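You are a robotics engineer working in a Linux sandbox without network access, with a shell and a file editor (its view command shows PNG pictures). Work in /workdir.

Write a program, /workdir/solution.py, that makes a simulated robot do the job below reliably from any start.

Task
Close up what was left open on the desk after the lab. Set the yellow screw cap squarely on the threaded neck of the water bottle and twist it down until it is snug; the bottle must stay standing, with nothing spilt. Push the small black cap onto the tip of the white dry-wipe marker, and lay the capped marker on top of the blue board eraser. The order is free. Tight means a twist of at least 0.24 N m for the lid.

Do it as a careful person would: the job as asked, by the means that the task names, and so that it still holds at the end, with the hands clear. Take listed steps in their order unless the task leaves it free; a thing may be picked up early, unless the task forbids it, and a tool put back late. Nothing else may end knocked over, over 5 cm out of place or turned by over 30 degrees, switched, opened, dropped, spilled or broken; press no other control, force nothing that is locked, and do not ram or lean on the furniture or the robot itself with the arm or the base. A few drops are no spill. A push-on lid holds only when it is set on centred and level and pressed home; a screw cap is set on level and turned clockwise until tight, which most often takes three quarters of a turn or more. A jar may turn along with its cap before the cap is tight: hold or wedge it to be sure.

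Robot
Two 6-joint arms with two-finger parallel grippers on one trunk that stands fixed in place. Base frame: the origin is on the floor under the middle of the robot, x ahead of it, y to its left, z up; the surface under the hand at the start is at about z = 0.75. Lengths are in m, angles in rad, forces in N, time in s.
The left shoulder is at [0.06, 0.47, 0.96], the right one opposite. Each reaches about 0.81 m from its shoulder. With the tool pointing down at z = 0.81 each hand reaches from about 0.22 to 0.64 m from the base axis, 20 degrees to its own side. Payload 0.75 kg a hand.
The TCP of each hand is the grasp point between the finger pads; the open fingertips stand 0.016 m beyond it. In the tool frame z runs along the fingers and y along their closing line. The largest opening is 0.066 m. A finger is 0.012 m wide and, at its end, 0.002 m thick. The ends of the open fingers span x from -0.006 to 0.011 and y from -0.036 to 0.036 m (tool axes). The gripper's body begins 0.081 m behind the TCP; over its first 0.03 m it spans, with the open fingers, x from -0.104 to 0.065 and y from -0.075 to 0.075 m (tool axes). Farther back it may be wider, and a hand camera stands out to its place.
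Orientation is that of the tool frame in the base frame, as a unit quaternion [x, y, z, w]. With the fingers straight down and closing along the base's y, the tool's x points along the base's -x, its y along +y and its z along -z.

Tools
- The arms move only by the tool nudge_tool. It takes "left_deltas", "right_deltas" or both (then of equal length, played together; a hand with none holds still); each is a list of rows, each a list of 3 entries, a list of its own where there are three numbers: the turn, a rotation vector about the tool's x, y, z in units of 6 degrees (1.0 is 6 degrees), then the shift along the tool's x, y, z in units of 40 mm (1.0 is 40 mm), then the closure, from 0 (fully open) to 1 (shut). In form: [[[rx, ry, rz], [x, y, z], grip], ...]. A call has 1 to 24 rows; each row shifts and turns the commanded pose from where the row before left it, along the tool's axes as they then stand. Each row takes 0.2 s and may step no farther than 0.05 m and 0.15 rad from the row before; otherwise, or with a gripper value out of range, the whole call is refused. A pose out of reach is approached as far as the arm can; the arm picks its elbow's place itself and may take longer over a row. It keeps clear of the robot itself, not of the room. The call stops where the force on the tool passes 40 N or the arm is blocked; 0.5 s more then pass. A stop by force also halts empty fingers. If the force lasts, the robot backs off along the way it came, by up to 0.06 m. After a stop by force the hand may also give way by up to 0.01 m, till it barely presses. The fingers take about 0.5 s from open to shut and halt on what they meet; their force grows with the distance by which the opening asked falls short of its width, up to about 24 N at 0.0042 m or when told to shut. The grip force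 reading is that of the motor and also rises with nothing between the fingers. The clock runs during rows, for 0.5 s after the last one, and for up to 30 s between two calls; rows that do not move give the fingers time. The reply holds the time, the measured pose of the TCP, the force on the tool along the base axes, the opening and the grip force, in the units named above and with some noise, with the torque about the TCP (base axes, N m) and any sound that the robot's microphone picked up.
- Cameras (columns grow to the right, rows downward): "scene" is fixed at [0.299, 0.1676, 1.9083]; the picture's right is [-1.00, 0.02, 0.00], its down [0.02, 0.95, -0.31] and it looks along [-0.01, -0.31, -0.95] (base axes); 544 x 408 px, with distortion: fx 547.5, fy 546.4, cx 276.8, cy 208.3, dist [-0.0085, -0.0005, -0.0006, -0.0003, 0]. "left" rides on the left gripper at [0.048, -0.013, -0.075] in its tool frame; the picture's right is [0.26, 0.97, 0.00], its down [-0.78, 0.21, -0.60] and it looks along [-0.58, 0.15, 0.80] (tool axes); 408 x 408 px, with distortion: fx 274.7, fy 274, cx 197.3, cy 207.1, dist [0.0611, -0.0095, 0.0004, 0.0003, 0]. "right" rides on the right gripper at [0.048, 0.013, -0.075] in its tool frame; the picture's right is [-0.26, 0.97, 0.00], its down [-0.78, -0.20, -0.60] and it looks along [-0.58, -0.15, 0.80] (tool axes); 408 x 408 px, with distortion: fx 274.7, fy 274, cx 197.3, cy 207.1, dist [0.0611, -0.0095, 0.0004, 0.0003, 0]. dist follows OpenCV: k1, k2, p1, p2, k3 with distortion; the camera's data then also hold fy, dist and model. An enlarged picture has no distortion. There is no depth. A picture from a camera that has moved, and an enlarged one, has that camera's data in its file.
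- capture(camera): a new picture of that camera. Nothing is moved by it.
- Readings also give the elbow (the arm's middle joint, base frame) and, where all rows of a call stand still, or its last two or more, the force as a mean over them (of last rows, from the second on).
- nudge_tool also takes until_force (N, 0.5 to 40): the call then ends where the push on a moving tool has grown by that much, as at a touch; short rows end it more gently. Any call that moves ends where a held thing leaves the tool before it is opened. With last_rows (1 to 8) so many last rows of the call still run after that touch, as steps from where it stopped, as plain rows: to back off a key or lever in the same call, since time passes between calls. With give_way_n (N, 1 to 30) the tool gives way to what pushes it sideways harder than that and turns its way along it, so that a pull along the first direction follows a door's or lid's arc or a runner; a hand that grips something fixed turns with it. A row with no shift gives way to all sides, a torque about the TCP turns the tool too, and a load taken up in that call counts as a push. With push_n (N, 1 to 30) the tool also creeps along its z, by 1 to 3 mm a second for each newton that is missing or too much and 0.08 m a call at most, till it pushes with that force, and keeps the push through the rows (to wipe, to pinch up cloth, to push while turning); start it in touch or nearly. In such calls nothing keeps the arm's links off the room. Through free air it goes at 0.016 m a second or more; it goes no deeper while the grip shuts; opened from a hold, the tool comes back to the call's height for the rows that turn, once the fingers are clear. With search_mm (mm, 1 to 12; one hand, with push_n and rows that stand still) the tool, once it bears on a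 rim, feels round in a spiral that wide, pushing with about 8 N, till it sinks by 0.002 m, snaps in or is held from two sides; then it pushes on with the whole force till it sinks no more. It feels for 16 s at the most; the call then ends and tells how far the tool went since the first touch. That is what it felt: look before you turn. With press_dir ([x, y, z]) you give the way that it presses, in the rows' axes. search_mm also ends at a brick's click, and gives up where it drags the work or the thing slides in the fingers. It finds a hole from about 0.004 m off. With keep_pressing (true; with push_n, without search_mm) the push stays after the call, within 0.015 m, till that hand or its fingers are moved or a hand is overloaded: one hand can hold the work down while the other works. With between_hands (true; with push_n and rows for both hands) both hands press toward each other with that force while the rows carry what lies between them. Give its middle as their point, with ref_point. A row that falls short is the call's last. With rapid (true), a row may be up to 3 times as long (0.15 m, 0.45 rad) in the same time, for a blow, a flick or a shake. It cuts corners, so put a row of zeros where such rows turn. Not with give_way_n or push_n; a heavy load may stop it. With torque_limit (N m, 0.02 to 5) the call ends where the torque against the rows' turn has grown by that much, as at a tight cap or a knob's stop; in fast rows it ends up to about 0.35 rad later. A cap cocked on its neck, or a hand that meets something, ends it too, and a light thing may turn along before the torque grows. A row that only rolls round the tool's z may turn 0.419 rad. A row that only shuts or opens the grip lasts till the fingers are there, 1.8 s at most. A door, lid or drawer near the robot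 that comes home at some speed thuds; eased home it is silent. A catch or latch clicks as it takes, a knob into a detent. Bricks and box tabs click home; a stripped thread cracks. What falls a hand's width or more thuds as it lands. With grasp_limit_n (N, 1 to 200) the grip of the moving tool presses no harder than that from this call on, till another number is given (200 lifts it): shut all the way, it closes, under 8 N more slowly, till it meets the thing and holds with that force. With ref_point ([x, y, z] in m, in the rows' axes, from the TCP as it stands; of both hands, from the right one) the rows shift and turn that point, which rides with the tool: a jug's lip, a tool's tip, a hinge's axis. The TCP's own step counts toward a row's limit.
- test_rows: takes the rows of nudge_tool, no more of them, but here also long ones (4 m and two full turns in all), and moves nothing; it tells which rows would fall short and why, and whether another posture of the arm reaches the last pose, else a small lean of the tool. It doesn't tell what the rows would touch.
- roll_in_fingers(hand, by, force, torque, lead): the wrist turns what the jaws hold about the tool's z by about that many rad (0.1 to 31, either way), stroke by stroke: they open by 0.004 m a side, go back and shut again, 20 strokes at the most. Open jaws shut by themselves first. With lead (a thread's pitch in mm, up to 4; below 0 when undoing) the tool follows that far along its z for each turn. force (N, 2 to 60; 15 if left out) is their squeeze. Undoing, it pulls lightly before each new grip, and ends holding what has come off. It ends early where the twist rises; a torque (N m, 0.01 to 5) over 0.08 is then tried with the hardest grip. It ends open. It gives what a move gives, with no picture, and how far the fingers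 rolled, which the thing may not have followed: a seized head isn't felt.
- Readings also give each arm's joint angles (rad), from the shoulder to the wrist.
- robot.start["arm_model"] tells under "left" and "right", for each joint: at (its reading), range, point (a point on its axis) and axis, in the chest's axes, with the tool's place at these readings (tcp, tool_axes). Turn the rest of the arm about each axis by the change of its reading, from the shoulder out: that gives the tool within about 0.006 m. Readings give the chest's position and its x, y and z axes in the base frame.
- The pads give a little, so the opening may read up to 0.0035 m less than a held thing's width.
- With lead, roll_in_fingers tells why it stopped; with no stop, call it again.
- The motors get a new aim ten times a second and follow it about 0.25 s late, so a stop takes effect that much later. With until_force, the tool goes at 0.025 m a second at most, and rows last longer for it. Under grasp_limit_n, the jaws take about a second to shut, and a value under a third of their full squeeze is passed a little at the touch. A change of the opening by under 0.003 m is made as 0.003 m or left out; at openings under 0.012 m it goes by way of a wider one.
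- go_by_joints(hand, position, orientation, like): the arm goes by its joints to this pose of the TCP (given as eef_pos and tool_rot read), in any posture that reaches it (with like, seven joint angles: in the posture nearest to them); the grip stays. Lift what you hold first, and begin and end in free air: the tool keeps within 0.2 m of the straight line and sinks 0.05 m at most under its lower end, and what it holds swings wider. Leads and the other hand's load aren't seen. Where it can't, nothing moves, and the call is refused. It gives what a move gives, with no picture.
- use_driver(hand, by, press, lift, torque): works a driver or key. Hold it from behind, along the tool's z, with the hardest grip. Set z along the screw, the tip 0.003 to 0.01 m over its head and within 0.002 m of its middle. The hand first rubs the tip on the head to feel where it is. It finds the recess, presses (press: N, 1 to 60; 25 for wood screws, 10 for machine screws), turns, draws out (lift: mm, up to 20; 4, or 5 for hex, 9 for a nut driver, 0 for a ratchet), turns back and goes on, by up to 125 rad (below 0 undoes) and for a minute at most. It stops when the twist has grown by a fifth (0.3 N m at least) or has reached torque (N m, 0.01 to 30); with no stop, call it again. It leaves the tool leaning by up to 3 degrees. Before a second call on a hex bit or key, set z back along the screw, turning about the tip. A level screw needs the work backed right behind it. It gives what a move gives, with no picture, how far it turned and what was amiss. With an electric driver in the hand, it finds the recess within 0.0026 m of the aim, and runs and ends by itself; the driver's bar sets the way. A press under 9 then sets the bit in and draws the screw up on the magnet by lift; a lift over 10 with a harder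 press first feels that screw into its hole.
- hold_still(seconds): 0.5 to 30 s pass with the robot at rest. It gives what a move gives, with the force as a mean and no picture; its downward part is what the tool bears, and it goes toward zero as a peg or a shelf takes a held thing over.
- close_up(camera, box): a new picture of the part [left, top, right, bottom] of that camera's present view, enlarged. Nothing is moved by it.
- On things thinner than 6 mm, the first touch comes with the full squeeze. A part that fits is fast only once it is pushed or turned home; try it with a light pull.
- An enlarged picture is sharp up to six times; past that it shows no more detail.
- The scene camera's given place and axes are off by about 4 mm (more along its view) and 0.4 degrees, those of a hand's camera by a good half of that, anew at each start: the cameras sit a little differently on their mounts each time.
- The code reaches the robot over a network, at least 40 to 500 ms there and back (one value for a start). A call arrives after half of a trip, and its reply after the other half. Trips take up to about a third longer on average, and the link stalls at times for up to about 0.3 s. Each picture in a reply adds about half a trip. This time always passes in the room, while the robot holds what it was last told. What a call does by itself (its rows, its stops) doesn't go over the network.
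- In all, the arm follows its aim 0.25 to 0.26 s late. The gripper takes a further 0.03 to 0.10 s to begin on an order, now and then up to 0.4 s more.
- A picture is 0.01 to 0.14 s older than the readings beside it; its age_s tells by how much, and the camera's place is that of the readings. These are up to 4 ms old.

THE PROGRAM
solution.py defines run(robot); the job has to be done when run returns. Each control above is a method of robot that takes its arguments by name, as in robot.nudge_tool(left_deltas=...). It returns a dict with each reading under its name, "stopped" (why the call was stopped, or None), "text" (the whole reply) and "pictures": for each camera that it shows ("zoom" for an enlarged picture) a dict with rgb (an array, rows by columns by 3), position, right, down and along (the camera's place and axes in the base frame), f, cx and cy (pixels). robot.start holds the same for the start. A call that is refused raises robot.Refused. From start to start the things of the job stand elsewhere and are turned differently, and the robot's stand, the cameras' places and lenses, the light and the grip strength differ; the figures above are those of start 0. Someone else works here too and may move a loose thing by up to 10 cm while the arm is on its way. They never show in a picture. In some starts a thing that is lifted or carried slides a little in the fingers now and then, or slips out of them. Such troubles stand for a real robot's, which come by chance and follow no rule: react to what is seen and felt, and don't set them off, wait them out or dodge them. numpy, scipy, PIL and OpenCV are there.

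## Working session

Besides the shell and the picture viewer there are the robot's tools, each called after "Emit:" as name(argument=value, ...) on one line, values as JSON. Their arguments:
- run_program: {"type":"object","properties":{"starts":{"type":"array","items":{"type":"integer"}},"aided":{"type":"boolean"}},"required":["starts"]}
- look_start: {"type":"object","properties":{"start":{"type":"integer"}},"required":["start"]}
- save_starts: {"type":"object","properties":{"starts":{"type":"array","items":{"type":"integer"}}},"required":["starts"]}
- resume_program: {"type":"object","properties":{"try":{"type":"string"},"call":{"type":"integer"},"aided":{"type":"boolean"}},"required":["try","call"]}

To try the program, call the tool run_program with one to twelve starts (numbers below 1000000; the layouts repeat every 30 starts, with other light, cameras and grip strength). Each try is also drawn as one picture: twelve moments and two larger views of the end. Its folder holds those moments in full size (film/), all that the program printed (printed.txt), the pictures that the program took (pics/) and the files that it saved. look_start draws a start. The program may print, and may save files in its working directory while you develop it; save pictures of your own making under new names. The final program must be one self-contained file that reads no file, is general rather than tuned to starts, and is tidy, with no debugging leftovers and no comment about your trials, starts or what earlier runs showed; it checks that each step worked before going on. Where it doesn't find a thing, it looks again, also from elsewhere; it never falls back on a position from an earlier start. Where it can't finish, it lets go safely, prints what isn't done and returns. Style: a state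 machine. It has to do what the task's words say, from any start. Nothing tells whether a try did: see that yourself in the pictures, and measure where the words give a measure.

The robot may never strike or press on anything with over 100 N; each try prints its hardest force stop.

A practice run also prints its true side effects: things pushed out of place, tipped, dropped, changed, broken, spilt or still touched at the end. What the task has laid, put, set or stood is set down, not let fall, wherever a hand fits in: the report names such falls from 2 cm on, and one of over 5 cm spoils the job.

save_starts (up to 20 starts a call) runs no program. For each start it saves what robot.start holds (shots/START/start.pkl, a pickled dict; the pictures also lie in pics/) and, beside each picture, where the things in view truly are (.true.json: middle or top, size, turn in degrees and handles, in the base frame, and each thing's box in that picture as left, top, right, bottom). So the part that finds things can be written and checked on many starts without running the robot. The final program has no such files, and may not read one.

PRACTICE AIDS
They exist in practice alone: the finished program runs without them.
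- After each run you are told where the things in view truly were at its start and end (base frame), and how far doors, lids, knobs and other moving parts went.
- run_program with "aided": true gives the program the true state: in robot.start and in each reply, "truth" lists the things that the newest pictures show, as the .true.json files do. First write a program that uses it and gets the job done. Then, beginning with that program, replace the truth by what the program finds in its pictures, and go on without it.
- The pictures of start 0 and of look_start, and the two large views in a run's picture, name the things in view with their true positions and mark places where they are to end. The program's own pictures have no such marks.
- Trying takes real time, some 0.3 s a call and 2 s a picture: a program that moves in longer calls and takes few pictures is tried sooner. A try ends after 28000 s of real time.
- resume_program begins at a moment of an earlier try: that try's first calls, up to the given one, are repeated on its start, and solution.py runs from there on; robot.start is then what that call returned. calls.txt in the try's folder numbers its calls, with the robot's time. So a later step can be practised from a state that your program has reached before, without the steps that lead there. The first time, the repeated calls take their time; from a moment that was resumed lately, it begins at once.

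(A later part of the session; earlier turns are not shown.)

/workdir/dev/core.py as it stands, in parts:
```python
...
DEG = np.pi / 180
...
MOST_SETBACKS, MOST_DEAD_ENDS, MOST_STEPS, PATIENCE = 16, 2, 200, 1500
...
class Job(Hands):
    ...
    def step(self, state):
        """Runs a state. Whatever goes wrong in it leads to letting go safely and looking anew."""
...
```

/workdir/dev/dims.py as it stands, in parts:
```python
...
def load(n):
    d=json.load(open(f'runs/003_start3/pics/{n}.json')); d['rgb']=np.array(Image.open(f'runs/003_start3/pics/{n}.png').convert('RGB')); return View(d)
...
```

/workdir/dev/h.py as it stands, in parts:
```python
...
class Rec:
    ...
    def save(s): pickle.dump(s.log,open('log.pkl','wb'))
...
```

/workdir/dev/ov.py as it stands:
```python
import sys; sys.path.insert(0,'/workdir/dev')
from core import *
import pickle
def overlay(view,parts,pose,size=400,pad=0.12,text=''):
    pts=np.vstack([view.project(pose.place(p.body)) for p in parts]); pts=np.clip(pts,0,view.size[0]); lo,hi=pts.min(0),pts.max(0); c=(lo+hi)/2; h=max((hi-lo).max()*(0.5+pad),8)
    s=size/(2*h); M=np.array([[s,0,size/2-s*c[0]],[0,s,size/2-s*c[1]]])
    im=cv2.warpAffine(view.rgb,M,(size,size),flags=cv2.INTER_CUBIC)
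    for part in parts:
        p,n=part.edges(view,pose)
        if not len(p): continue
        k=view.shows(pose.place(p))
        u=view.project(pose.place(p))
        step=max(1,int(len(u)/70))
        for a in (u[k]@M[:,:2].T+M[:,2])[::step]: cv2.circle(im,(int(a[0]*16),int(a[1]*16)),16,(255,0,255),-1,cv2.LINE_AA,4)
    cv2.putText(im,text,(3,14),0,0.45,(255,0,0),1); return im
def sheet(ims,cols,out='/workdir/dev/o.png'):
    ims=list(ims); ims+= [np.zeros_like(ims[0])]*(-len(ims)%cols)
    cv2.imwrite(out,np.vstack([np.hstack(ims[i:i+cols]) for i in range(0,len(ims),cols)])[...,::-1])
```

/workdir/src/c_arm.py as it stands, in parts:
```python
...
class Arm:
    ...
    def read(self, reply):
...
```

View /workdir/runs/044_start446/film.png

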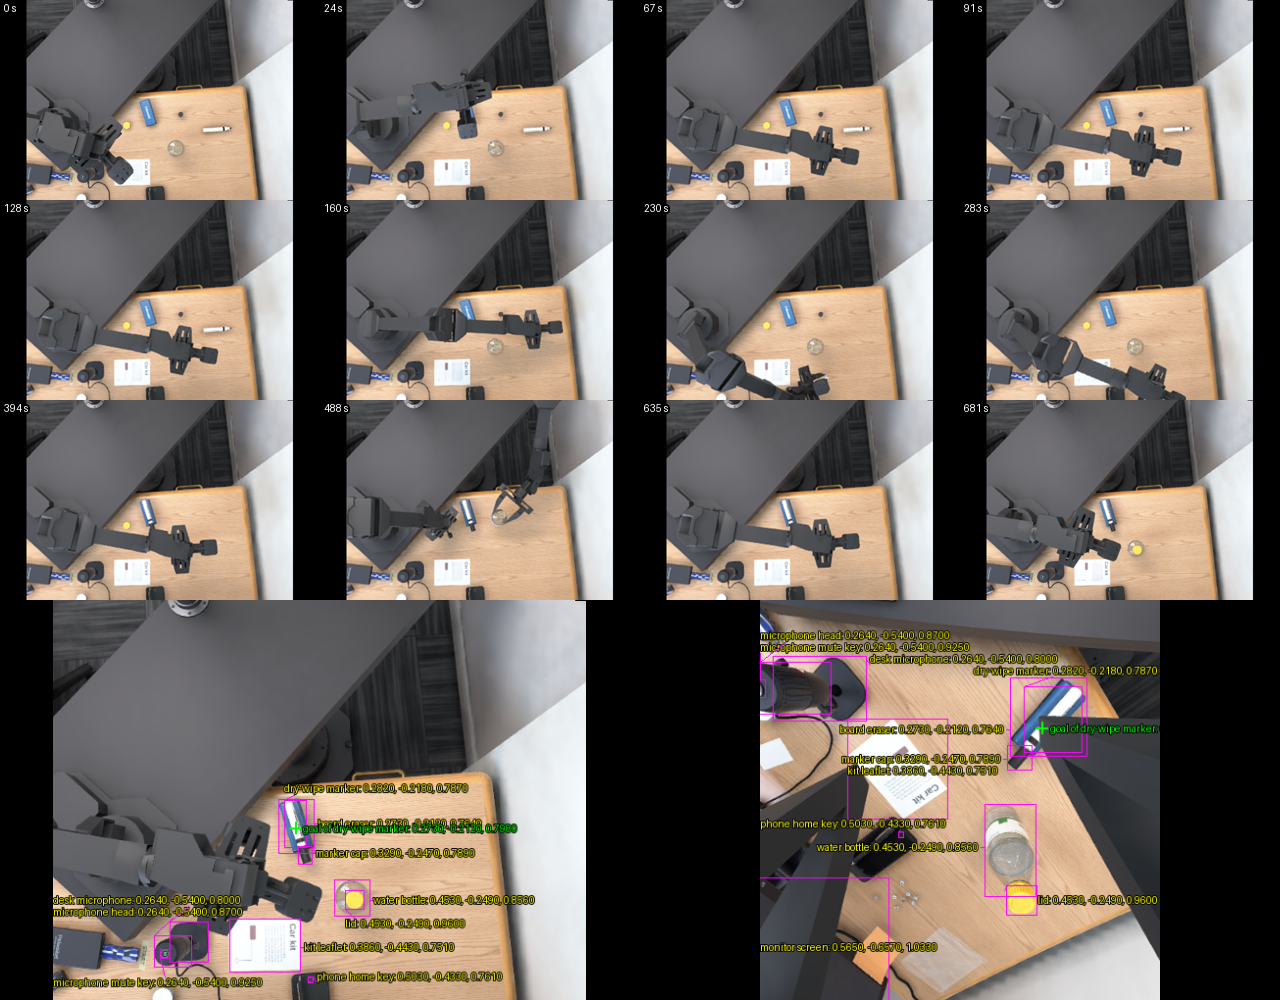

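```bash
cd /workdir && cat src/g_states.py
```

```text
# ------------------------------------------------------------- state machine

LID_HOLD, CAP_HOLD, NECK_HOLD = top_hold(3 * MM), top_hold(12 * MM), top_hold(0.187)
TURNING_HOLD = top_hold(LID_SEAT + 3 * MM)
PRESS_HOLD, PRESS_OPENING = top_hold(CAPPED_MARKER.length), 8 * MM
STEADY_HOLD = hold(98 * DEG, 0.152, 2 * MM)
LEVEL_ANGLES = (90, 75, 105, 65, 115, 57, 123, -90, -75, -105, -65, -115, -57, -123)
SideHolds = namedtuple("SideHolds", "level raising lowering")
MARKER_HOLDS = SideHolds(side_holds(MARKER, LEVEL_ANGLES, (0.062, 0.04)),
                         side_holds(MARKER, (-135, -130, -125), (0.046,)),
                         side_holds(MARKER, (125, 130, 135), (0.058,)))
SIDE_HOLDS = {MARKER: MARKER_HOLDS, CAPPED_MARKER: MARKER_HOLDS} | {
    shape: SideHolds(side_holds(shape, LEVEL_ANGLES, (shape.length / 2,)),
                     side_holds(shape, (-135, -130, -140), (height,)),
                     side_holds(shape, (-45, -50, -40), (shape.length - height,)))
    for shape, height in ((CAP, 0.02), (LID, 0.0095))}
ERASER_HOLDS = [top_hold(tips) @ Pose([x, 0, 0]) for tips in (0.009, 0.016) for x in (0, 0.015, -0.015, 0.03, -0.03)]
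CLIP_OVERHANG, MOST_ERASER_SHIFT = 0.015, 0.035
BETWEEN_HANDS = np.array([0.38, -0.14])
WRIST_UNWOUND, WRIST_WOUND = -2.7, 2.8
SNUG, TIGHT = 0.3, 0.48
MOST_SETBACKS, MOST_DEAD_ENDS, MOST_STEPS, PATIENCE = 16, 2, 200, 1500


def first_possible(options):
    for state, planner in options:
        plan = planner()
        if plan:
            return state, plan
    return None


class Job(Hands):
    """Each state does one step and gives the next state; `decide` picks it from what is known."""

    def __init__(self, robot):
        super().__init__(robot)
        self.plan = self.home = self.eraser_home = None
        self.capped = self.tight = self.inspected = False
        self.turned, self.setbacks, self.dead_ends = 0.0, 0, 0

    def step(self, state):
        """Runs a state. Whatever goes wrong in it leads to letting go safely and looking anew."""
        try:
            return state()
        except Exception as trouble:
            print(f"{state.__name__}: {trouble}")
            self.setbacks, self.watchful = self.setbacks + 1, False
            if state == self.finish:
                return None
            return self.recover if self.setbacks <= MOST_SETBACKS and self.dead_ends <= MOST_DEAD_ENDS else self.finish

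    # What is done, and what can be done next

    def marker_is_laid(self):
        if not self.capped or self.marker.pose is None or self.eraser.pose is None or self.marker.upright:
            return False
        x, y, z = np.abs(self.eraser.pose.local(self.marker.middle))
        return x < 0.035 and y < 0.015 and z > ERASER.length

    def bottle_is_home(self):
        bottle = self.bottle.pose
        return self.home is None or bottle is not None and np.linalg.norm(bottle.p - self.home.p) < 0.04

    def left_to_do(self):
        parts = {"the marker's cap is not pressed home": self.capped,
                 "the marker does not lie on the eraser": self.marker_is_laid(),
                 "the bottle's cap is not tight": self.tight,
                 "the bottle is not back in its place": self.bottle_is_home()}
        return [text for text, done in parts.items() if not done]

    def within_reach(self, spots):
        return [spot for spot in spots if 0.3 < np.linalg.norm(flat(spot - self.right.shoulder)) < 0.53]

    def top_grasps(self, loose):
        """The ways to take an upright cap from above; the marker's not by its clip."""
        if loose is self.lid:
            return self.room.grasps(self.right, loose, [LID_HOLD])
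        clip = loose.pose.R[:, 1]
        return self.room.grasps(self.right, loose, [CAP_HOLD], allowed=lambda tool: abs(tool.R[:, 1] @ clip) < 0.55)

    def closing_over(self, base, held, heights, roll=0.0):
        """The best closing line for holding a cap over its base, the wrist rolled about so far; or None."""
        arm, options = self.right, []
        for tool in tools_for(base.pose.moved(UP * heights[0]), held):
            with self.room.supposing(base, None):
                spare = min(self.room.clearance(arm, raised(tool, h - heights[0]), 0.048) for h in heights)
            if spare >= 0:
                options.append((min(spare, 0.015) - 0.01 * abs(joints_for(arm.shoulder, tool)[5] - roll), tool))
        return max(options, key=lambda option: option[0])[1].R[:, 1] if options else None

    def closing_over_marker(self):
        return self.closing_over(self.marker, CAP_HOLD, (CAP_SEAT, NIB_TOP + 0.03))

    def closing_over_bottle(self):
        return self.closing_over(self.bottle, LID_HOLD, (LID_SEAT, NECK_TOP + 0.03), WRIST_UNWOUND)

    def is_free(self, loose):
        """Whether the hand can take a cap from above, unless it is on already."""
        return loose.pose is None or bool(self.top_grasps(loose))

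    def lid_can_be_freed(self):
        return self.lid.toppled or self.room.without(self.bottle, lambda: self.is_free(self.lid))

    def can_be_capped(self):
        return self.closing_over_marker() is not None and self.is_free(self.cap)

    def plan_standing(self, thing, then):
        grasps = self.room.grasps(self.right, thing, SIDE_HOLDS[thing.shape].raising) if thing.lies else []
        spots = self.within_reach(self.room.spots(thing, 0.05, 0.12, thing.middle)) if grasps else []
        return self.room.transfer(self.right, thing, grasps, [standing(spot) for spot in spots[:60:2]], then=then)

    def laying_grasps(self, thing):
        holds = SIDE_HOLDS[thing.shape]
        return self.room.grasps(self.right, thing, holds.level if thing.lies else holds.lowering)

    def plan_laying(self, thing, then):
        spots = self.within_reach(self.room.spots(thing, 0.07, 0.12, thing.middle))
        goals = [lying(thing.shape, spot, a) for spot in spots[:42:3] for a in np.arange(0, 2 * np.pi, np.pi / 8)]
        return self.room.transfer(self.right, thing, self.laying_grasps(thing), goals, then=then)

    def standing_step(self, thing, then):
        """Stands a thing on its foot, or first lays it where and how that can be done."""
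        def stand():
            return self.plan_standing(thing, then)

        return first_possible([(self.stand_up, stand), (self.lay_down, lambda: self.plan_laying(thing, stand))])

    def places_on_eraser(self):
        """Poses along the eraser's top: in its middle, or aside and rolled so that the hand leans that way.

        The cap's clip stands out over the end, for a marker that lies on its clip may roll off later.
        """
        eraser = self.eraser.pose
        poses = [lying(CAPPED_MARKER, eraser.p + CLIP_OVERHANG * along, azimuth(along), DESK_Z + ERASER.length)
                 for along in (eraser.R[:, 0], -eraser.R[:, 0])]
        return [pose @ Pose([side * aside * MM, 0, 0], rot_z(-side * roll * DEG))
                for aside, roll in ((0, 0), (4, 0), (7, 0), (7, 8), (7, 15), (7, 22), (9, 26))
                for pose in poses for side in ((1, -1) if aside else (1,))]

    def eraser_is_free(self):
        for goal in self.places_on_eraser():
            if any(self.room.ease(self.right, self.marker, held, tool, self.eraser) is not None
                   for held in MARKER_HOLDS.level for tool in tools_for(goal, held)):
                with self.room.supposing(self.marker, goal):
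                    if self.lid_can_be_freed():
                        return True
        return False

    def plan_onto_eraser(self):
        return self.room.transfer(self.right, self.marker, self.laying_grasps(self.marker), self.places_on_eraser(),
                                  self.eraser, self.lid_can_be_freed)

    def plan_bottle(self, spots, then=None):
        bottle = self.bottle
        return self.room.transfer(self.right, bottle, self.room.grasps(self.right, bottle, [NECK_HOLD]),
                                  [standing(spot) for spot in spots], then=then)

    def steadying_grasp(self):
        """A hold of the left hand on the bottle that lets the right hand fetch and turn the screw cap."""
        room, found = self.room, None
        room.other_arm = None
        for grasp in room.grasps(self.left, self.bottle, [STEADY_HOLD])[:3]:
            if min(room.clearance(self.left, backed(grasp.tool, d), FULL_OPENING) for d in (0.07, 0.1)) > 0:
                room.mind(self.left, grasp.tool)
                if self.is_free(self.lid) and self.closing_over_bottle() is not None:
                    found = grasp
                    break
        room.mind(self.left, self.left.pose)
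        return found

    def marker_step(self):
        """The next state of the marker's job with its plan, or None where there is no room for it."""
        if self.cap.toppled:
            return self.righting_step(self.cap)
        if not self.room.without(self.marker, self.eraser_is_free if self.capped else lambda: self.is_free(self.cap)):
            return None
        if self.capped:
            return first_possible([(self.lay_on_eraser, self.plan_onto_eraser),
                                   (self.lay_down, lambda: self.plan_laying(self.marker, self.plan_onto_eraser))])
        if self.marker.upright and self.can_be_capped():
            return self.press_cap if self.cap.pose is None else self.set_cap_on, None
        return self.standing_step(self.marker, self.can_be_capped)

    def bottle_step(self):
        """The next state of the bottle's job with its plan, or None."""
        spots = self.room.spots(self.bottle, 0.05, 0.06, BETWEEN_HANDS)
        return first_possible([(self.steady_bottle, self.steadying_grasp),
                               (self.shift_bottle, lambda: self.plan_bottle(spots[:120], self.steadying_grasp))])

    def homing_step(self):
        """Sets the bottle back in its place, or first at a spot from which that can be done."""
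        def go_home(reaches=(0, 0.015, 0.03)):
            return self.plan_bottle([self.home.p + d * heading(a) for d in reaches for a in np.arange(6 if d else 1)])

        def stop_over():
            spots = self.room.spots(self.bottle, 0.05, 0.06, self.home.p)
            return self.plan_bottle(spots[:200:8], lambda: go_home([0]))

        return first_possible([(self.shift_bottle, go_home), (self.shift_bottle, stop_over)])

    def righting_step(self, loose):
        return self.standing_step(loose, lambda: self.is_free(loose))

    def aside_step(self, thing, then):
        """Sets the bottle or the marker aside, if that makes `then` possible."""
        if thing.pose is None or not self.room.without(thing, then):
            return None
        self.room.patience = PATIENCE
        if thing is self.marker:
            return first_possible([(self.lay_down, lambda: self.plan_laying(thing, then))])
        spots = self.room.spots(thing, 0.05, 0.06, thing.middle)
        return first_possible([(self.shift_bottle, lambda: self.plan_bottle(spots[:200:4], then))])

    def freeing_step(self, loose):
        """Sets aside the bottle, the marker, or both in turn, where they keep the hand from a loose cap."""
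        def is_at_hand():
            return self.righting_step(loose) if loose.toppled else self.is_free(loose)

        def is_at_hand_without_marker():
            return self.room.without(self.marker, is_at_hand)

        if is_at_hand():
            return None
        if is_at_hand_without_marker():
            return self.aside_step(self.marker, is_at_hand) or self.aside_step(self.bottle, is_at_hand)
        return self.aside_step(self.bottle, is_at_hand) or self.aside_step(self.bottle, is_at_hand_without_marker)

    def next_step(self):
        """The first state, with its plan, that one of the planners finds; or None."""
        for planner in self.planners():
            self.room.patience = PATIENCE
            step = planner()
            if step:
                return step
        self.room.patience = PATIENCE
        return None

    def eraser_step(self):
        """Shifts the bare eraser a little, if that makes a next step possible."""
        room, eraser = self.room, self.eraser
        if self.missing() or room.support_of(self.marker):
            return None
        grasps = room.grasps(self.right, eraser, ERASER_HOLDS)
        goals = room.nearby_places(eraser, self.eraser_home or eraser.pose, MOST_ERASER_SHIFT)
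        plan = room.transfer(self.right, eraser, grasps, goals[:10], then=self.next_step)
        return plan and (self.shift_eraser, plan)

    def planners(self):
        """The ways to go on, in the order in which they are tried."""
        missing = set(self.missing())
        for_marker = not self.marker_is_laid() and not {self.marker, self.cap, self.eraser} & missing
        for_bottle = not self.tight and not {self.bottle, self.lid} & missing
        can_screw = for_bottle and not self.lid.toppled
        goes_home = self.tight or self.dead_ends == MOST_DEAD_ENDS
        ways = [(for_bottle and self.lid.toppled, lambda: self.righting_step(self.lid)),
                (for_marker, self.marker_step),
                (can_screw and self.capped, self.bottle_step),
                (for_marker, lambda: self.aside_step(self.bottle, self.marker_step)),
                (can_screw and not self.capped, self.bottle_step),
                (for_marker, lambda: self.freeing_step(self.cap)),
                (for_bottle, lambda: self.freeing_step(self.lid)),
                (goes_home and self.bottle not in missing and not self.bottle_is_home(), self.homing_step)]
        return [planner for applies, planner in ways if applies]

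    # States

    def start(self):
        self.left.move(LEFT_ASIDE, 0.04)
        self.travel(self.right, RIGHT_ASIDE)
        self.map_desk()
        return self.survey

    def survey(self):
        self.watchful = False
        self.look_around()
        self.capped &= self.marker.shape is CAPPED_MARKER
        self.tight &= self.bottle.shape is CLOSED_BOTTLE
        for loose in (self.lid, self.cap):
            if loose.pose is not None:
                self.examine(loose)
        self.inspected = self.watchful = True
        return self.decide

    def decide(self):
        if not self.left_to_do():
            return self.finish if self.inspected else self.survey
        self.room.mind(self.left, self.left.pose)
        step = self.next_step() or self.eraser_step()
        if step:
            self.inspected, self.dead_ends, (state, self.plan) = False, 0, step
            return state
        self.dead_ends, missing = self.dead_ends + 1, self.missing()
        raise Setback(f"the {missing[0].name} was not found" if missing else "there is no room to go on")

    def carry_out(self):
        thing, grasp, goal, tool, support = self.plan
        self.take(thing, grasp)
        self.put(goal, tool.R[:, 1], support)

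    def lay_down(self):
        self.carry_out()
        self.examine(self.plan.thing)
        return self.decide

    def stand_up(self):
        self.carry_out()
        self.examine(self.plan.thing)
        return self.decide

    def shift_eraser(self):
        self.eraser_home = self.eraser_home or self.eraser.pose
        self.carry_out()
        self.examine(self.eraser)
        return self.decide

    def set_cap_on(self):
        arm, marker = self.right, self.marker
        closing, arm.heard = self.closing_over_marker(), ""
        self.take(self.cap, self.top_grasps(self.cap)[0])
        if self.grip_width > 2 * CAP.radius + 0.3 * MM:
            raise Setback("the fingers hold the marker cap by its clip")
        self.mate(marker, closing, NIB_TOP, NOSE_TOP, 5.5 * MM)
        arm.dip(self.height_over(marker) - CAP_SEAT + MM)
        arm.bear(tool_for(marker.pose, self.held, closing), 0)
        marker.shape = CAPPED_MARKER
        self.let_go()
        return self.press_cap

    def press_cap(self):
        """Presses on the cap's top with the fingertips, harder and harder until it snaps home."""
        arm, marker = self.right, self.marker
        if np.linalg.norm(flat(arm.pose.p - marker.pose.p)) > 0.015:
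            self.travel(arm, backed(tool_for(marker.pose, PRESS_HOLD, self.closing_over_marker())))
        self.sight(marker)
        arm.grip(PRESS_OPENING)
        tool = tool_for(marker.pose, PRESS_HOLD, arm.pose.R[:, 1])
        arm.hover(tool, 4 * MM, 0.7 * MM)
        arm.dip(arm.pose.p[2] - tool.p[2] + MM)
        for push in range(3, 34, 3):
            arm.bear(tool, push)
            self.capped = "snap" in arm.heard
            if self.capped or arm.pose.p[2] < tool.p[2] - 6 * MM:
                break
        for share in (0.5, 0):
            arm.bear(tool, share * push)
        arm.move(raised(tool, 0.03), 0.008)
        arm.grip(FULL_OPENING)
        self.sight(marker)
        if not self.capped:
            raise Setback("the marker cap did not snap home")
        return self.decide

    def lay_on_eraser(self):
        self.carry_out()
        self.sight(self.marker, search=0.014)
        return self.decide

    def shift_bottle(self):
        bottle, grasp, goal, tool, _ = self.plan
        self.home = self.home or bottle.pose
        self.take(bottle, grasp)
        self.carry_low(raised(tool_for(goal, self.held, tool.R[:, 1]), lift_for(BOTTLE)))
        self.put(goal, tool.R[:, 1])
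        self.sight(bottle)
        return self.decide

    def steady_bottle(self):
        arm, grasp = self.left, self.plan
        self.examine(self.bottle)
        self.home = self.home or self.bottle.pose
        for distance, height in ((0.1, 0.08), (0.1, 0), (BACK_OFF, 0)):
            tool = tool_for(self.bottle.pose, grasp.held, grasp.tool.R[:, 1])
            self.travel(arm, raised(backed(tool, distance), height))
            arm.look()
        if not arm.sightings:
            raise Setback("the left hand's camera did not find the desk")
        self.sight(self.bottle)
        self.close_on(arm, self.bottle, grasp)
        self.sight(self.bottle)
        self.room.mind(arm, arm.pose)
        return self.set_lid_on if self.bottle.shape is BOTTLE else self.grip_lid

    def set_lid_on(self):
        closing, grasps = self.closing_over_bottle(), self.top_grasps(self.lid)
        if closing is None or not grasps:
            raise Setback("there is no room to set the screw cap on")
        self.take(self.lid, grasps[0])
        self.mate(self.bottle, closing, NECK_TOP, NECK_TOP, 2 * MM)
        self.bottle.shape, self.turned, self.carried = CLOSED_BOTTLE, 0.0, None
        return self.screw_lid

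    def grip_lid(self):
        """Takes the screw cap on the bottle anew, with the wrist turned back."""
        arm, bottle, closing = self.right, self.bottle, self.closing_over_bottle()
        if closing is None:
            raise Setback("there is no room to turn the screw cap")
        grasp = Grasp(TURNING_HOLD, tool_for(bottle.pose, TURNING_HOLD, closing), 0)
        arm.grip(opening_for(LID, LID_HOLD))
        self.travel(arm, backed(grasp.tool))
        self.sight(bottle)
        self.close_on(arm, bottle, grasp)
        self.held, self.grip_width = centred(arm.pose.inverse() @ bottle.pose.moved(UP * LID_SEAT)), arm.opening
        return self.screw_lid

    def turn_lid(self, angle, push=0):
        """Turns the screw cap clockwise about the bottle's axis."""
        arm = self.right
        closing = rot_z(-angle - arm.command[5] + arm.q[5]) @ arm.pose.R[:, 1]
        arm.bear(tool_for(self.bottle.pose.moved(UP * LID_SEAT), self.held, closing), push)
        self.turned += angle
        if not self.still_holds():
            raise Setback("the fingers have lost the screw cap")

    def screw_lid(self):
        """Turns in wide steps while the cap runs down and in small ones as the twist rises."""
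        arm, last, twist, snug_since = self.right, 0.0, 0.0, None
        while twist < TIGHT and (snug_since is None or self.turned < snug_since + 60 * DEG):
            if arm.q[5] > WRIST_WOUND:
                self.release_lid()
                return self.grip_lid
            if self.turned > 720 * DEG:
                return self.lift_lid_off
            self.turn_lid(2.5 * DEG if twist > 0.15 or last > 0.2 else 10 * DEG, 3 if self.turned < 50 * DEG else 0)
            last, twist = arm.twist, (last + arm.twist) / 2
            snug_since = (snug_since or self.turned) if twist > SNUG else None
        if self.turned < 120 * DEG and self.height_over(self.bottle) > LID_SEAT + 2.5 * MM:
            return self.lift_lid_off
        self.tight = True
        arm.relax()
        self.release_bottle()
        self.release_lid()
        self.sight(self.bottle)
        self.park_left()
        return self.decide

    def lift_lid_off(self):
        """Turns a screw cap back that jams or does not take the thread, and lifts it for a new try."""
        arm = self.right
        while self.turned > 0 and arm.q[5] > WRIST_UNWOUND:
            self.turn_lid(-10 * DEG)
        self.bottle.shape, self.carried = BOTTLE, self.lid
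        arm.move(raised(arm.pose, 0.025), 0.005)
        raise Setback("the screw cap did not run down its thread")

    def release_lid(self):
        self.right.relax()
        self.right.grip(opening_for(LID, LID_HOLD))
        self.right.move(backed(self.right.pose), 0.01)

    def release_bottle(self):
        arm = self.left
        if arm.closure > 0:
            arm.relax()
            arm.grip(FULL_OPENING)
            arm.move(raised(arm.pose, 8 * MM), 0.004)
            arm.move(backed(arm.pose, 0.06), 0.01)

    def park_left(self):
        if np.linalg.norm(self.left.pose.p - LEFT_ASIDE.p) > 0.05:
            self.travel(self.left, LEFT_ASIDE)

    def clear_hands(self):
        """Sets down what the right hand still holds, and lets go with both hands."""
        arm = self.right
        if self.carried is self.bottle:
            self.bottle.pose = standing((arm.pose @ self.held).p)
        if self.carried and arm.opening > self.grip_width / 2:
            self.grip_width = arm.opening
            if self.carried is self.bottle:
                self.set_down_here()
            else:
                self.put_back()
        elif arm.closure == 1:
            self.carried, arm.weight = None, 0.0
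            arm.relax()
            arm.grip(min(arm.opening + 0.016, FULL_OPENING))
            with suppress(Setback):
                arm.move(backed(arm.pose, 0.03), 0.01)
        else:
            self.draw_clear(-arm.pose.axis)
        self.release_bottle()
        self.park_left()

    def recover(self):
        self.clear_hands()
        return self.survey if self.desk.wood.any() else self.start

    def finish(self):
        self.watchful = False
        for text in self.left_to_do():
            print("Not done:", text)
        self.clear_hands()
        self.travel(self.right, LOOKOUTS[0][0])
        return None


def run(robot):
    job = Job(robot)
    state = job.start
    for _ in range(MOST_STEPS):
        state = job.step(state)
        if state is None:
            return
    job.step(job.finish)
```

```bash
cd /workdir && python - <<'E'
from PIL import Image, ImageDraw
import glob
fs=sorted(glob.glob('runs/044_*/film.png'))
W,H=534,400
o=Image.new('RGB',(W*3,H*4))
for i,f in enumerate(fs):
    im=Image.open(f).convert('RGB').crop((986,400,1253,600)).resize((W,H),Image.LANCZOS)
    ImageDraw.Draw(im).text((5,5),f.split('/')[1],fill=(255,255,0))
    o.paste(im,((i%3)*W,(i//3)*H))
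o.save('dev/ends_044.png')
import numpy as np
T={420:((.284,-.217),(.275,-.163),(.289,-.226),(.316,-.366,-38),(.318,-.366,-41)),
424:((.33,-.238),(.348,-.185),(.326,-.247),(.264,-.399,-95),(.267,-.401,-98)),
429:((.268,-.203),(.214,-.191),(.278,-.207),(.402,-.24,32),(.404,-.245,30)),
432:((.403,-.206),(.372,-.16),(.412,-.213),(.325,-.288,-4),(.328,-.287,-6)),
435:((.424,-.216),(.371,-.233),(.432,-.214),(.31,-.337,-135),(.309,-.339,-137)),
436:((.32,-.185),(.354,-.141),(.314,-.194),(.452,-.279,26),(.456,-.281,19)),
439:((.444,-.205),(.389,-.197),(.453,-.205),(.253,-.223,-24),(.254,-.223,-22)),
442:((.388,-.228),(.361,-.18),(.393,-.235),(.303,-.348,-56),(.305,-.346,-56)),
446:((.282,-.218),(.329,-.247),(.273,-.212),(.453,-.249,111),(.453,-.249,109)),
448:((.333,-.086),(.291,-.123),(.339,-.079),(.252,-.422,117),(.25,-.424,114))}
for k,(m,c,e,b0,b1) in T.items():
    m,c,e,b0,b1=map(np.array,(m,c,e,b0,b1))
    print(k,'cap-marker %.1f mm  marker-eraser %.1f mm  bottle moved %.1f mm turned %d'%(1e3*np.linalg.norm(m-c),1e3*np.linalg.norm(m-e),1e3*np.linalg.norm((b0-b1)[:2]),(b1-b0)[2]))
E
wc -c runs/037_*/printed.txt; grep -n -i "twist\|turn_lid" dev/h.py | head; grep -i -n "twist" runs/043_start69/printed.txt | tail -40
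```

```text
420 cap-marker 54.7 mm  marker-eraser 10.3 mm  bottle moved 2.0 mm turned -3
424 cap-marker 56.0 mm  marker-eraser 9.8 mm  bottle moved 3.6 mm turned -3
429 cap-marker 55.3 mm  marker-eraser 10.8 mm  bottle moved 5.4 mm turned -2
432 cap-marker 55.5 mm  marker-eraser 11.4 mm  bottle moved 3.2 mm turned -2
435 cap-marker 55.7 mm  marker-eraser 8.2 mm  bottle moved 2.2 mm turned -2
436 cap-marker 55.6 mm  marker-eraser 10.8 mm  bottle moved 4.5 mm turned -7
439 cap-marker 55.6 mm  marker-eraser 9.0 mm  bottle moved 1.0 mm turned 2
442 cap-marker 55.1 mm  marker-eraser 8.6 mm  bottle moved 2.8 mm turned 0
446 cap-marker 55.2 mm  marker-eraser 10.8 mm  bottle moved 0.0 mm turned -2
448 cap-marker 56.0 mm  marker-eraser 9.2 mm  bottle moved 2.8 mm turned -3
 67 runs/037_start302/printed.txt
 47 runs/037_start305/printed.txt
  0 runs/037_start307/printed.txt
226 runs/037_start309/printed.txt
 38 runs/037_start311/printed.txt
  0 runs/037_start313/printed.txt
243 runs/037_start315/printed.txt
 41 runs/037_start318/printed.txt
188 runs/037_start320/printed.txt
  0 runs/037_start323/printed.txt
850 total
```

View /workdir/dev/ends_044.png

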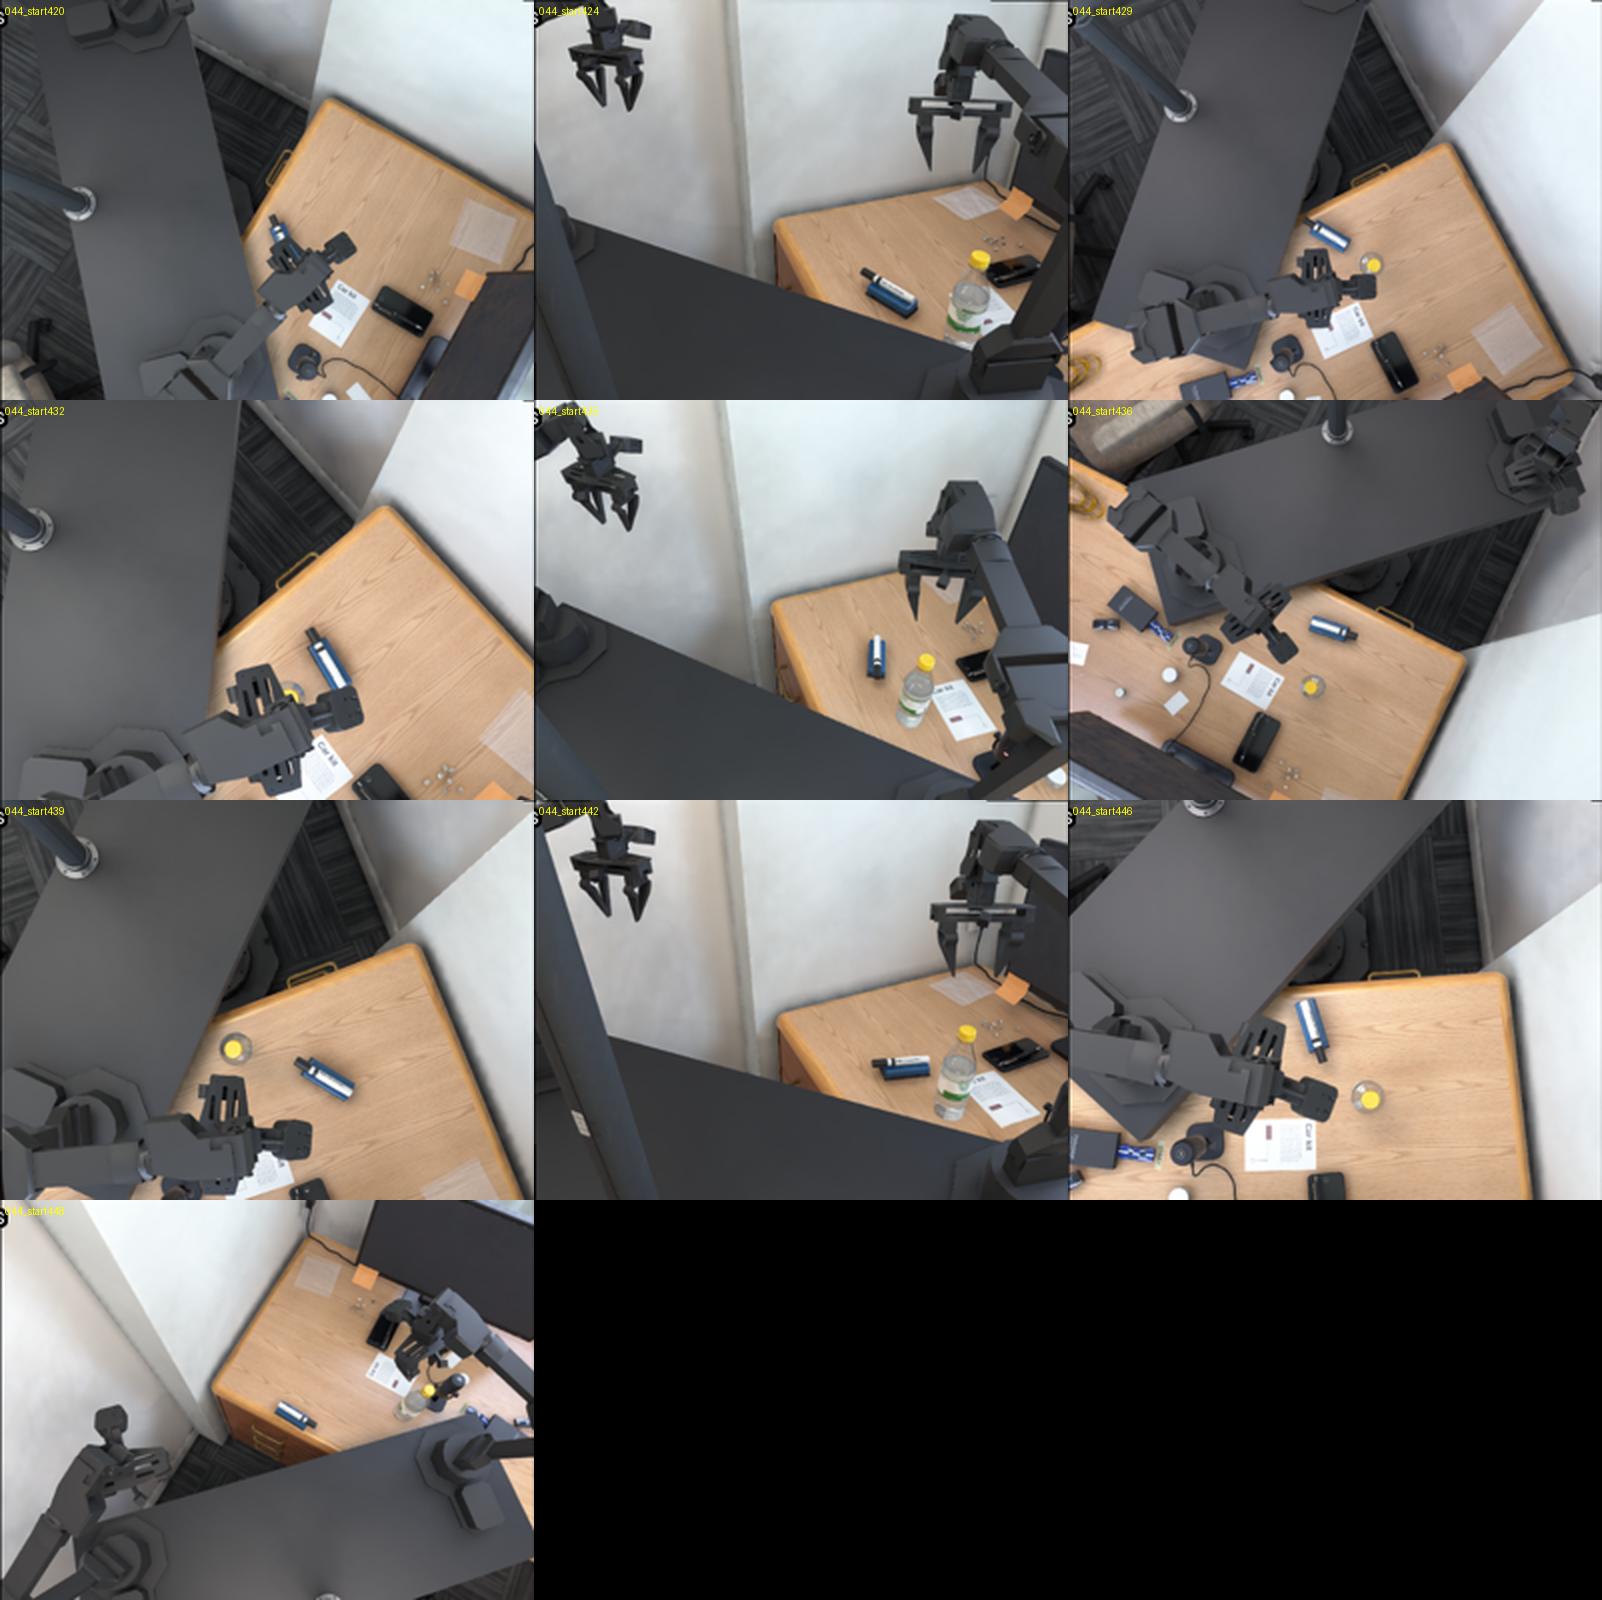

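```bash
cd /workdir && cat dev/h.py; grep -n "screw_lid" runs/043_start69/printed.txt; awk '/screw_lid/{f=1} f{print; n++} n>60{exit}' runs/043_start69/printed.txt | cut -c1-220
```

```text
import sys; sys.path.insert(0,'/workdir/dev')
import contextlib, traceback, time, pickle, os, glob
import core
from core import *
import ov
np.set_printoptions(precision=2,suppress=True,linewidth=220)
def angle_between(a, b): return float(np.arctan2(np.linalg.norm(np.cross(a, b)), np.dot(a, b)))
SHAPES={n:v for n,v in vars(core).items() if isinstance(v,Shape)}
class Rec:
    def __init__(s,robot,start=None,base=0):
        s.r=robot; s.start=start or robot.start; s.log=[('start',{},s.start)]; s.Refused=robot.Refused; s.base=base; s.T={}; s.time=0; s.last=s.start
    def __getattr__(s,n):
        f=getattr(s.r,n)
        def g(**k):
            r=f(**k); s.log.append((n,k,r)); s.time=r.get('time',s.time)
            if 'right_force' in r: s.last=r
            if 'truth' in r and r.get('pictures'): s.T={**s.T,**{t['name']:dict(t,call=s.n) for t in r['truth']}}
            x=extra(r) if n not in('close_up','capture') else []
            if x or r.get('stopped'): print('      !',s.n,r.get('stopped'),x)
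            return r
        return g
    @property
    def n(s): return s.base+len(s.log)-1
    def save(s): pickle.dump(s.log,open('log.pkl','wb'))
def extra(r):
    return [l for l in r['text'].split('\n') if not l.startswith(('left_','right_','chest','time','left joints','right joints','stops so far'))]
class P(pickle.Pickler):
    def persistent_id(s,o):
        if isinstance(o,Rec): return 'robot'
        if isinstance(o,DeskMap): return 'desk'
        if isinstance(o,Shape): return next(n for n,v in SHAPES.items() if v is o)
def load(path,robot):
    desk=pickle.load(open(os.path.dirname(path)+'/desk.pkl','rb'))
    class U(pickle.Unpickler):
        def persistent_load(s,i): return robot if i=='robot' else desk if i=='desk' else SHAPES[i]
    return U(open(path,'rb')).load()
def snapshot(job,state):
    r=job.robot
    if not os.path.exists('desk.pkl') and job.desk.wood.any(): pickle.dump(job.desk,open('desk.pkl','wb'))
    P(open(f'snap_{r.n}.pkl','wb')).dump((vars(job),state.__name__,r.start))
FITS=[]; CASES=[]
def light(v):
    w=copy.copy(v); w.hidden=np.packbits(v.hidden); return w
def heavy(w):
    v=copy.copy(w); v.hidden=np.unpackbits(w.hidden)[:w.size[0]*w.size[1]].reshape(w.size[::-1])>0; return v
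def cases(run):
    C=pickle.load(open(sorted(glob.glob(f'/workdir/runs/{run}*/cases.pkl'),key=len)[0],'rb'))
    for c in C: c['views']=[heavy(v) for v in c['views']]
    return C
def watch(robot):
    f0=core.fit_outline
    def fit(views,parts,pose_of,spread,search):
        f=f0(views,parts,pose_of,spread,search)
        if len(views)==1:
            FITS.append(ov.overlay(views[0],parts,f.pose,240,text=f'{robot.n} {f.in_sight:.2f} {f.agreed:.2f}'))
            fr=sys._getframe(1).f_locals
            if 'shape' in fr and len(CASES)<400: CASES.append(dict(call=robot.n,kind=sys._getframe(1).f_code.co_name,shape=next(n for n,v in SHAPES.items() if v is fr['shape']),views=[light(v) for v in views],guess=pose_of(np.zeros(len(spread))),search=search,fit=f,tool=fr.get('tool'),truth=dict(robot.T)))
            g=pose_of(np.zeros(len(spread))).gap_to(f.pose)
            print('      fit',robot.n,sys._getframe(1).f_code.co_name,g[:3]*1e3,g[3:]/DEG,'%.2f %.2f'%(f.in_sight,f.agreed))
        return f
    core.fit_outline=fit
    def wrapm(cls,name,after):
        f=getattr(cls,name)
        def g(s,*a,**k):
            n=robot.n; r=f(s,*a,**k); after(s,r,n,*a,**k); return r
        setattr(cls,name,g)
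    def aft_settle(s,r,n,goal,*a,**k): show(s,goal,f'      settle {r} in {robot.n-n}')
    wrapm(Arm,'settle',aft_settle)
    wrapm(Arm,'hover',lambda s,r,n,goal,*a,**k: show(s,goal,f'      hover {r} in {robot.n-n}'))
    def aft_take(s,r,n,q,camera,cov):
        if not r: print('      rejected sighting')
    wrapm(Arm,'take_in',aft_take)
    b0=Thing.bareness
    def bareness(s,view):
        b=b0(s,view)
        if b>(0.1 if s.shape is ERASER else 0.7): print('      bare',robot.n,s.name,'%.2f'%b,'scene' if view.pose.p[2]>1.4 else 'hand')
        return b
    Thing.bareness=bareness
    l0=Arm.look
    def look(s,around=None,width=None):
        b=s.pose; n=len(s.sightings); v=l0(s,around,width); v.located=len(s.sightings)!=n
        if around is None: g=b.gap_to(s.pose); print('      look',robot.n,s.side,v.located,g[:3]*1e3,g[3:]/DEG)
        return v
    Arm.look=look
    wrapm(Arm,'grip',lambda s,r,n,o,*a,**k: o==0 and print('      grip',robot.n,s.opening,robot.last[s.side+'_finger_force']))
def desc(arm,t):
    q=joints_for(arm.shoulder,t); return 'p%s lean%.0f az%.0f q%s'%(t.p.round(3).tolist(),angle_between(t.axis,-UP)/DEG,azimuth(t.axis)/DEG,q[2:].round(1))
def show(A,goal=None,tag=''):
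    r=A.robot.last; s=A.side
    e='' if goal is None else f"err {goal.gap_to(A.pose)[:3]*1e3} {goal.gap_to(A.pose)[3:]/DEG}"
    print(tag,A.robot.n,e,'F',r[s+'_force'],'T',r[s+'_wrist_torque'],'w',r[s+'_width'])
NAMES={'marker':'dry-wipe marker','marker cap':'marker cap','screw cap':'lid','bottle':'water bottle','eraser':'board eraser'}
def tr(robot,*names,cam=None):
    if cam: robot.capture(camera=cam)
    for n in names or NAMES:
        t=robot.T.get(NAMES[n])
        if t: print('      truth',n,t['centre'],'yaw',t['yaw'],'tilt',t['tilt'],t['foot_top_z'],'' if t['call']==robot.n else 'OLD')
def harness(cls=Job,resume=None,state=None,until=None,steps=45):
    def run(robot):
        robot=Rec(robot); t0=time.time()
        with open('out.txt','w',buffering=1) as f, contextlib.redirect_stdout(f):
            try:
                watch(robot)
                if resume:
                    d,name,robot.start=load('/workdir/runs/%s/snap_%d.pkl'%resume,robot); robot.base=resume[1]
                    job=cls.__new__(cls); vars(job).update(d); st=getattr(job,state or name)
                else: job=cls(robot); st=job.start
                for i in range(steps):
                    if st is None: break
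                    if st.__name__!='decide': print('==',st.__name__,'call',robot.n,'t',robot.time,'real %.0f'%(time.time()-t0)); snapshot(job,st)
                    if st.__name__==until: break
                    st=job.step(st)
                print('== end call',robot.n,'t',robot.time,'real %.0f'%(time.time()-t0))
            except Exception: traceback.print_exc(file=f)
            finally:
                robot.save(); pickle.dump(CASES,open('cases.pkl','wb'))
                for k in range(0,len(FITS),35): ov.sheet(FITS[k:k+35],7,f'fits{k//35}.png')
    return run
def short(P): return '%s tilt %.1f az %.0f'%(P.p*1e3,angle_between(P.axis,UP)/DEG,azimuth(P.axis)/DEG)
class Verbose(Job):
    def carry_out(self):
        print('  ',self.plan.thing.name,'pick',desc(self.right,self.plan.grasp.tool),'| put',desc(self.right,self.plan.tool))
        super().carry_out()
    def let_go(self):
        t=self.carried; super().let_go(); tr(self.robot,t.name,cam='right' if self.robot.T else None); t.pose and print('      believed',t.middle*1e3)
    def sight_in_hand(self,*a):
        b=self.held; r=super().sight_in_hand(*a); m=UP*self.carried.shape.length/2
        print('      in hand',r,'moved',(self.held.place(m)-b.place(m))*1e3,turn_of(self.held.R@b.R.T)/DEG,'middle',short(self.right.pose@self.held@Pose(m))); tr(self.robot,self.carried.name)
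        return r
    def look_around(self):
        super().look_around()
        CASES.append(dict(call=self.robot.n,kind='survey',shape=None,views=[light(v) for v in self.views],truth=dict(self.robot.T),found={t.name:t.pose for t in self.room.things}))
        print('      platform',self.room.platform_edge)
        for t in self.room.things: print('      found',t.name,None if t.pose is None else short(t.pose@Pose(UP*t.shape.length/2)))
```

```bash
cd /workdir/dev && cat > t_twist.py <<'E'
import sys,glob,pickle,re
import numpy as np
from scipy.spatial.transform import Rotation
for run in sys.argv[1:]:
  for d in sorted(glob.glob(f'/workdir/runs/{run}_*')):
    try:
        log=pickle.load(open(d+'/log.pkl','rb')); txt=open(d+'/out.txt').read()
    except Exception as e:
        print(d,'no log',e); continue
    st=re.findall(r'^== (\w+) call (\d+)',txt,re.M)
    for (a,n),(b,m) in zip(st,st[1:]):
        if a=='screw_lid':
            tw=[];q=[]
            for name,k,r in log[int(n)+1:int(m)]:
                if name=='nudge_tool' and 'right_deltas' in k and r['right_width']<0.035:
                    R=Rotation.from_quat(r['right_tool_rot']).as_matrix()
                    tw.append(-np.dot(r['right_wrist_torque'],R[:,2])); q.append(r['right_joint angles'][6])
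            tw=np.array(tw); i=tw.argmax()
            print(d.split('/')[-1],'->',b,'turned %.0f'%(np.degrees(abs(q[i]-q[0]))),'running %.2f'%np.median(tw[2:14]),'peak %.2f'%tw[i],'last',tw[max(0,i-7):i+1].round(2))
E
python t_twist.py 038 039 040 041 042 043; ls ../runs/043_start69 | head -40
```

```text
/workdir/runs/038_start315 no log [Errno 2] No such file or directory: '/workdir/runs/038_start315/log.pkl'
/workdir/runs/039_start315 no log [Errno 2] No such file or directory: '/workdir/runs/039_start315/log.pkl'
/workdir/runs/040_start309 no log [Errno 2] No such file or directory: '/workdir/runs/040_start309/log.pkl'
/workdir/runs/040_start315 no log [Errno 2] No such file or directory: '/workdir/runs/040_start315/log.pkl'
/workdir/runs/040_start4 no log [Errno 2] No such file or directory: '/workdir/runs/040_start4/log.pkl'
/workdir/runs/040_start67 no log [Errno 2] No such file or directory: '/workdir/runs/040_start67/log.pkl'
/workdir/runs/040_start79 no log [Errno 2] No such file or directory: '/workdir/runs/040_start79/log.pkl'
/workdir/runs/041_start62 no log [Errno 2] No such file or directory: '/workdir/runs/041_start62/log.pkl'
/workdir/runs/041_start69 no log [Errno 2] No such file or directory: '/workdir/runs/041_start69/log.pkl'
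/workdir/runs/041_start86 no log [Errno 2] No such file or directory: '/workdir/runs/041_start86/log.pkl'
/workdir/runs/041_start88 no log [Errno 2] No such file or directory: '/workdir/runs/041_start88/log.pkl'
/workdir/runs/042_start60 no log [Errno 2] No such file or directory: '/workdir/runs/042_start60/log.pkl'
/workdir/runs/042_start69 no log [Errno 2] No such file or directory: '/workdir/runs/042_start69/log.pkl'
/workdir/runs/042_start86 no log [Errno 2] No such file or directory: '/workdir/runs/042_start86/log.pkl'
/workdir/runs/043_start69 no log [Errno 2] No such file or directory: '/workdir/runs/043_start69/log.pkl'
calls.txt
desk.pkl
film.png
fits0.png
fits1.png
fits2.png
out.txt
printed.txt
snap_0.pkl
snap_126.pkl
snap_184.pkl
snap_200.pkl
snap_23.pkl
snap_232.pkl
snap_241.pkl
snap_256.pkl
snap_284.pkl
snap_327.pkl
snap_383.pkl
snap_407.pkl
snap_443.pkl
snap_488.pkl
snap_545.pkl
snap_55.pkl
snap_554.pkl
snap_8.pkl
snap_91.pkl
solution.py
```

```bash
cd /workdir && cmp <(tail -n +$(( $(wc -l < src/header.txt) + 2 )) dev/final_044.py) dev/core.py && echo "core = final"; cat > solution.py <<'E'
import sys; sys.path.insert(0,'/workdir/dev')
from core import *
class Measured(Job):
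    def turn_lid(self, angle, push=0):
        super().turn_lid(angle, push)
        line = 'TWIST turned %.0f wrist %.1f twist %.3f' % (self.turned/DEG, self.right.q[5]/DEG, self.right.twist)
        if self.right.twist > 0.2:
            t = {x['name']: x for x in self.robot.capture(camera='right').get('truth', [])}
            line += ' lid %s bottle %s' % tuple(t[n]['yaw'] if n in t else None for n in ('lid', 'water bottle'))
        print(line)
def run(robot):
    job = Measured(robot); state = job.start
    for _ in range(MOST_STEPS):
        state = job.step(state)
        if state is None or job.tight: return
E
```

```text
core = final
```

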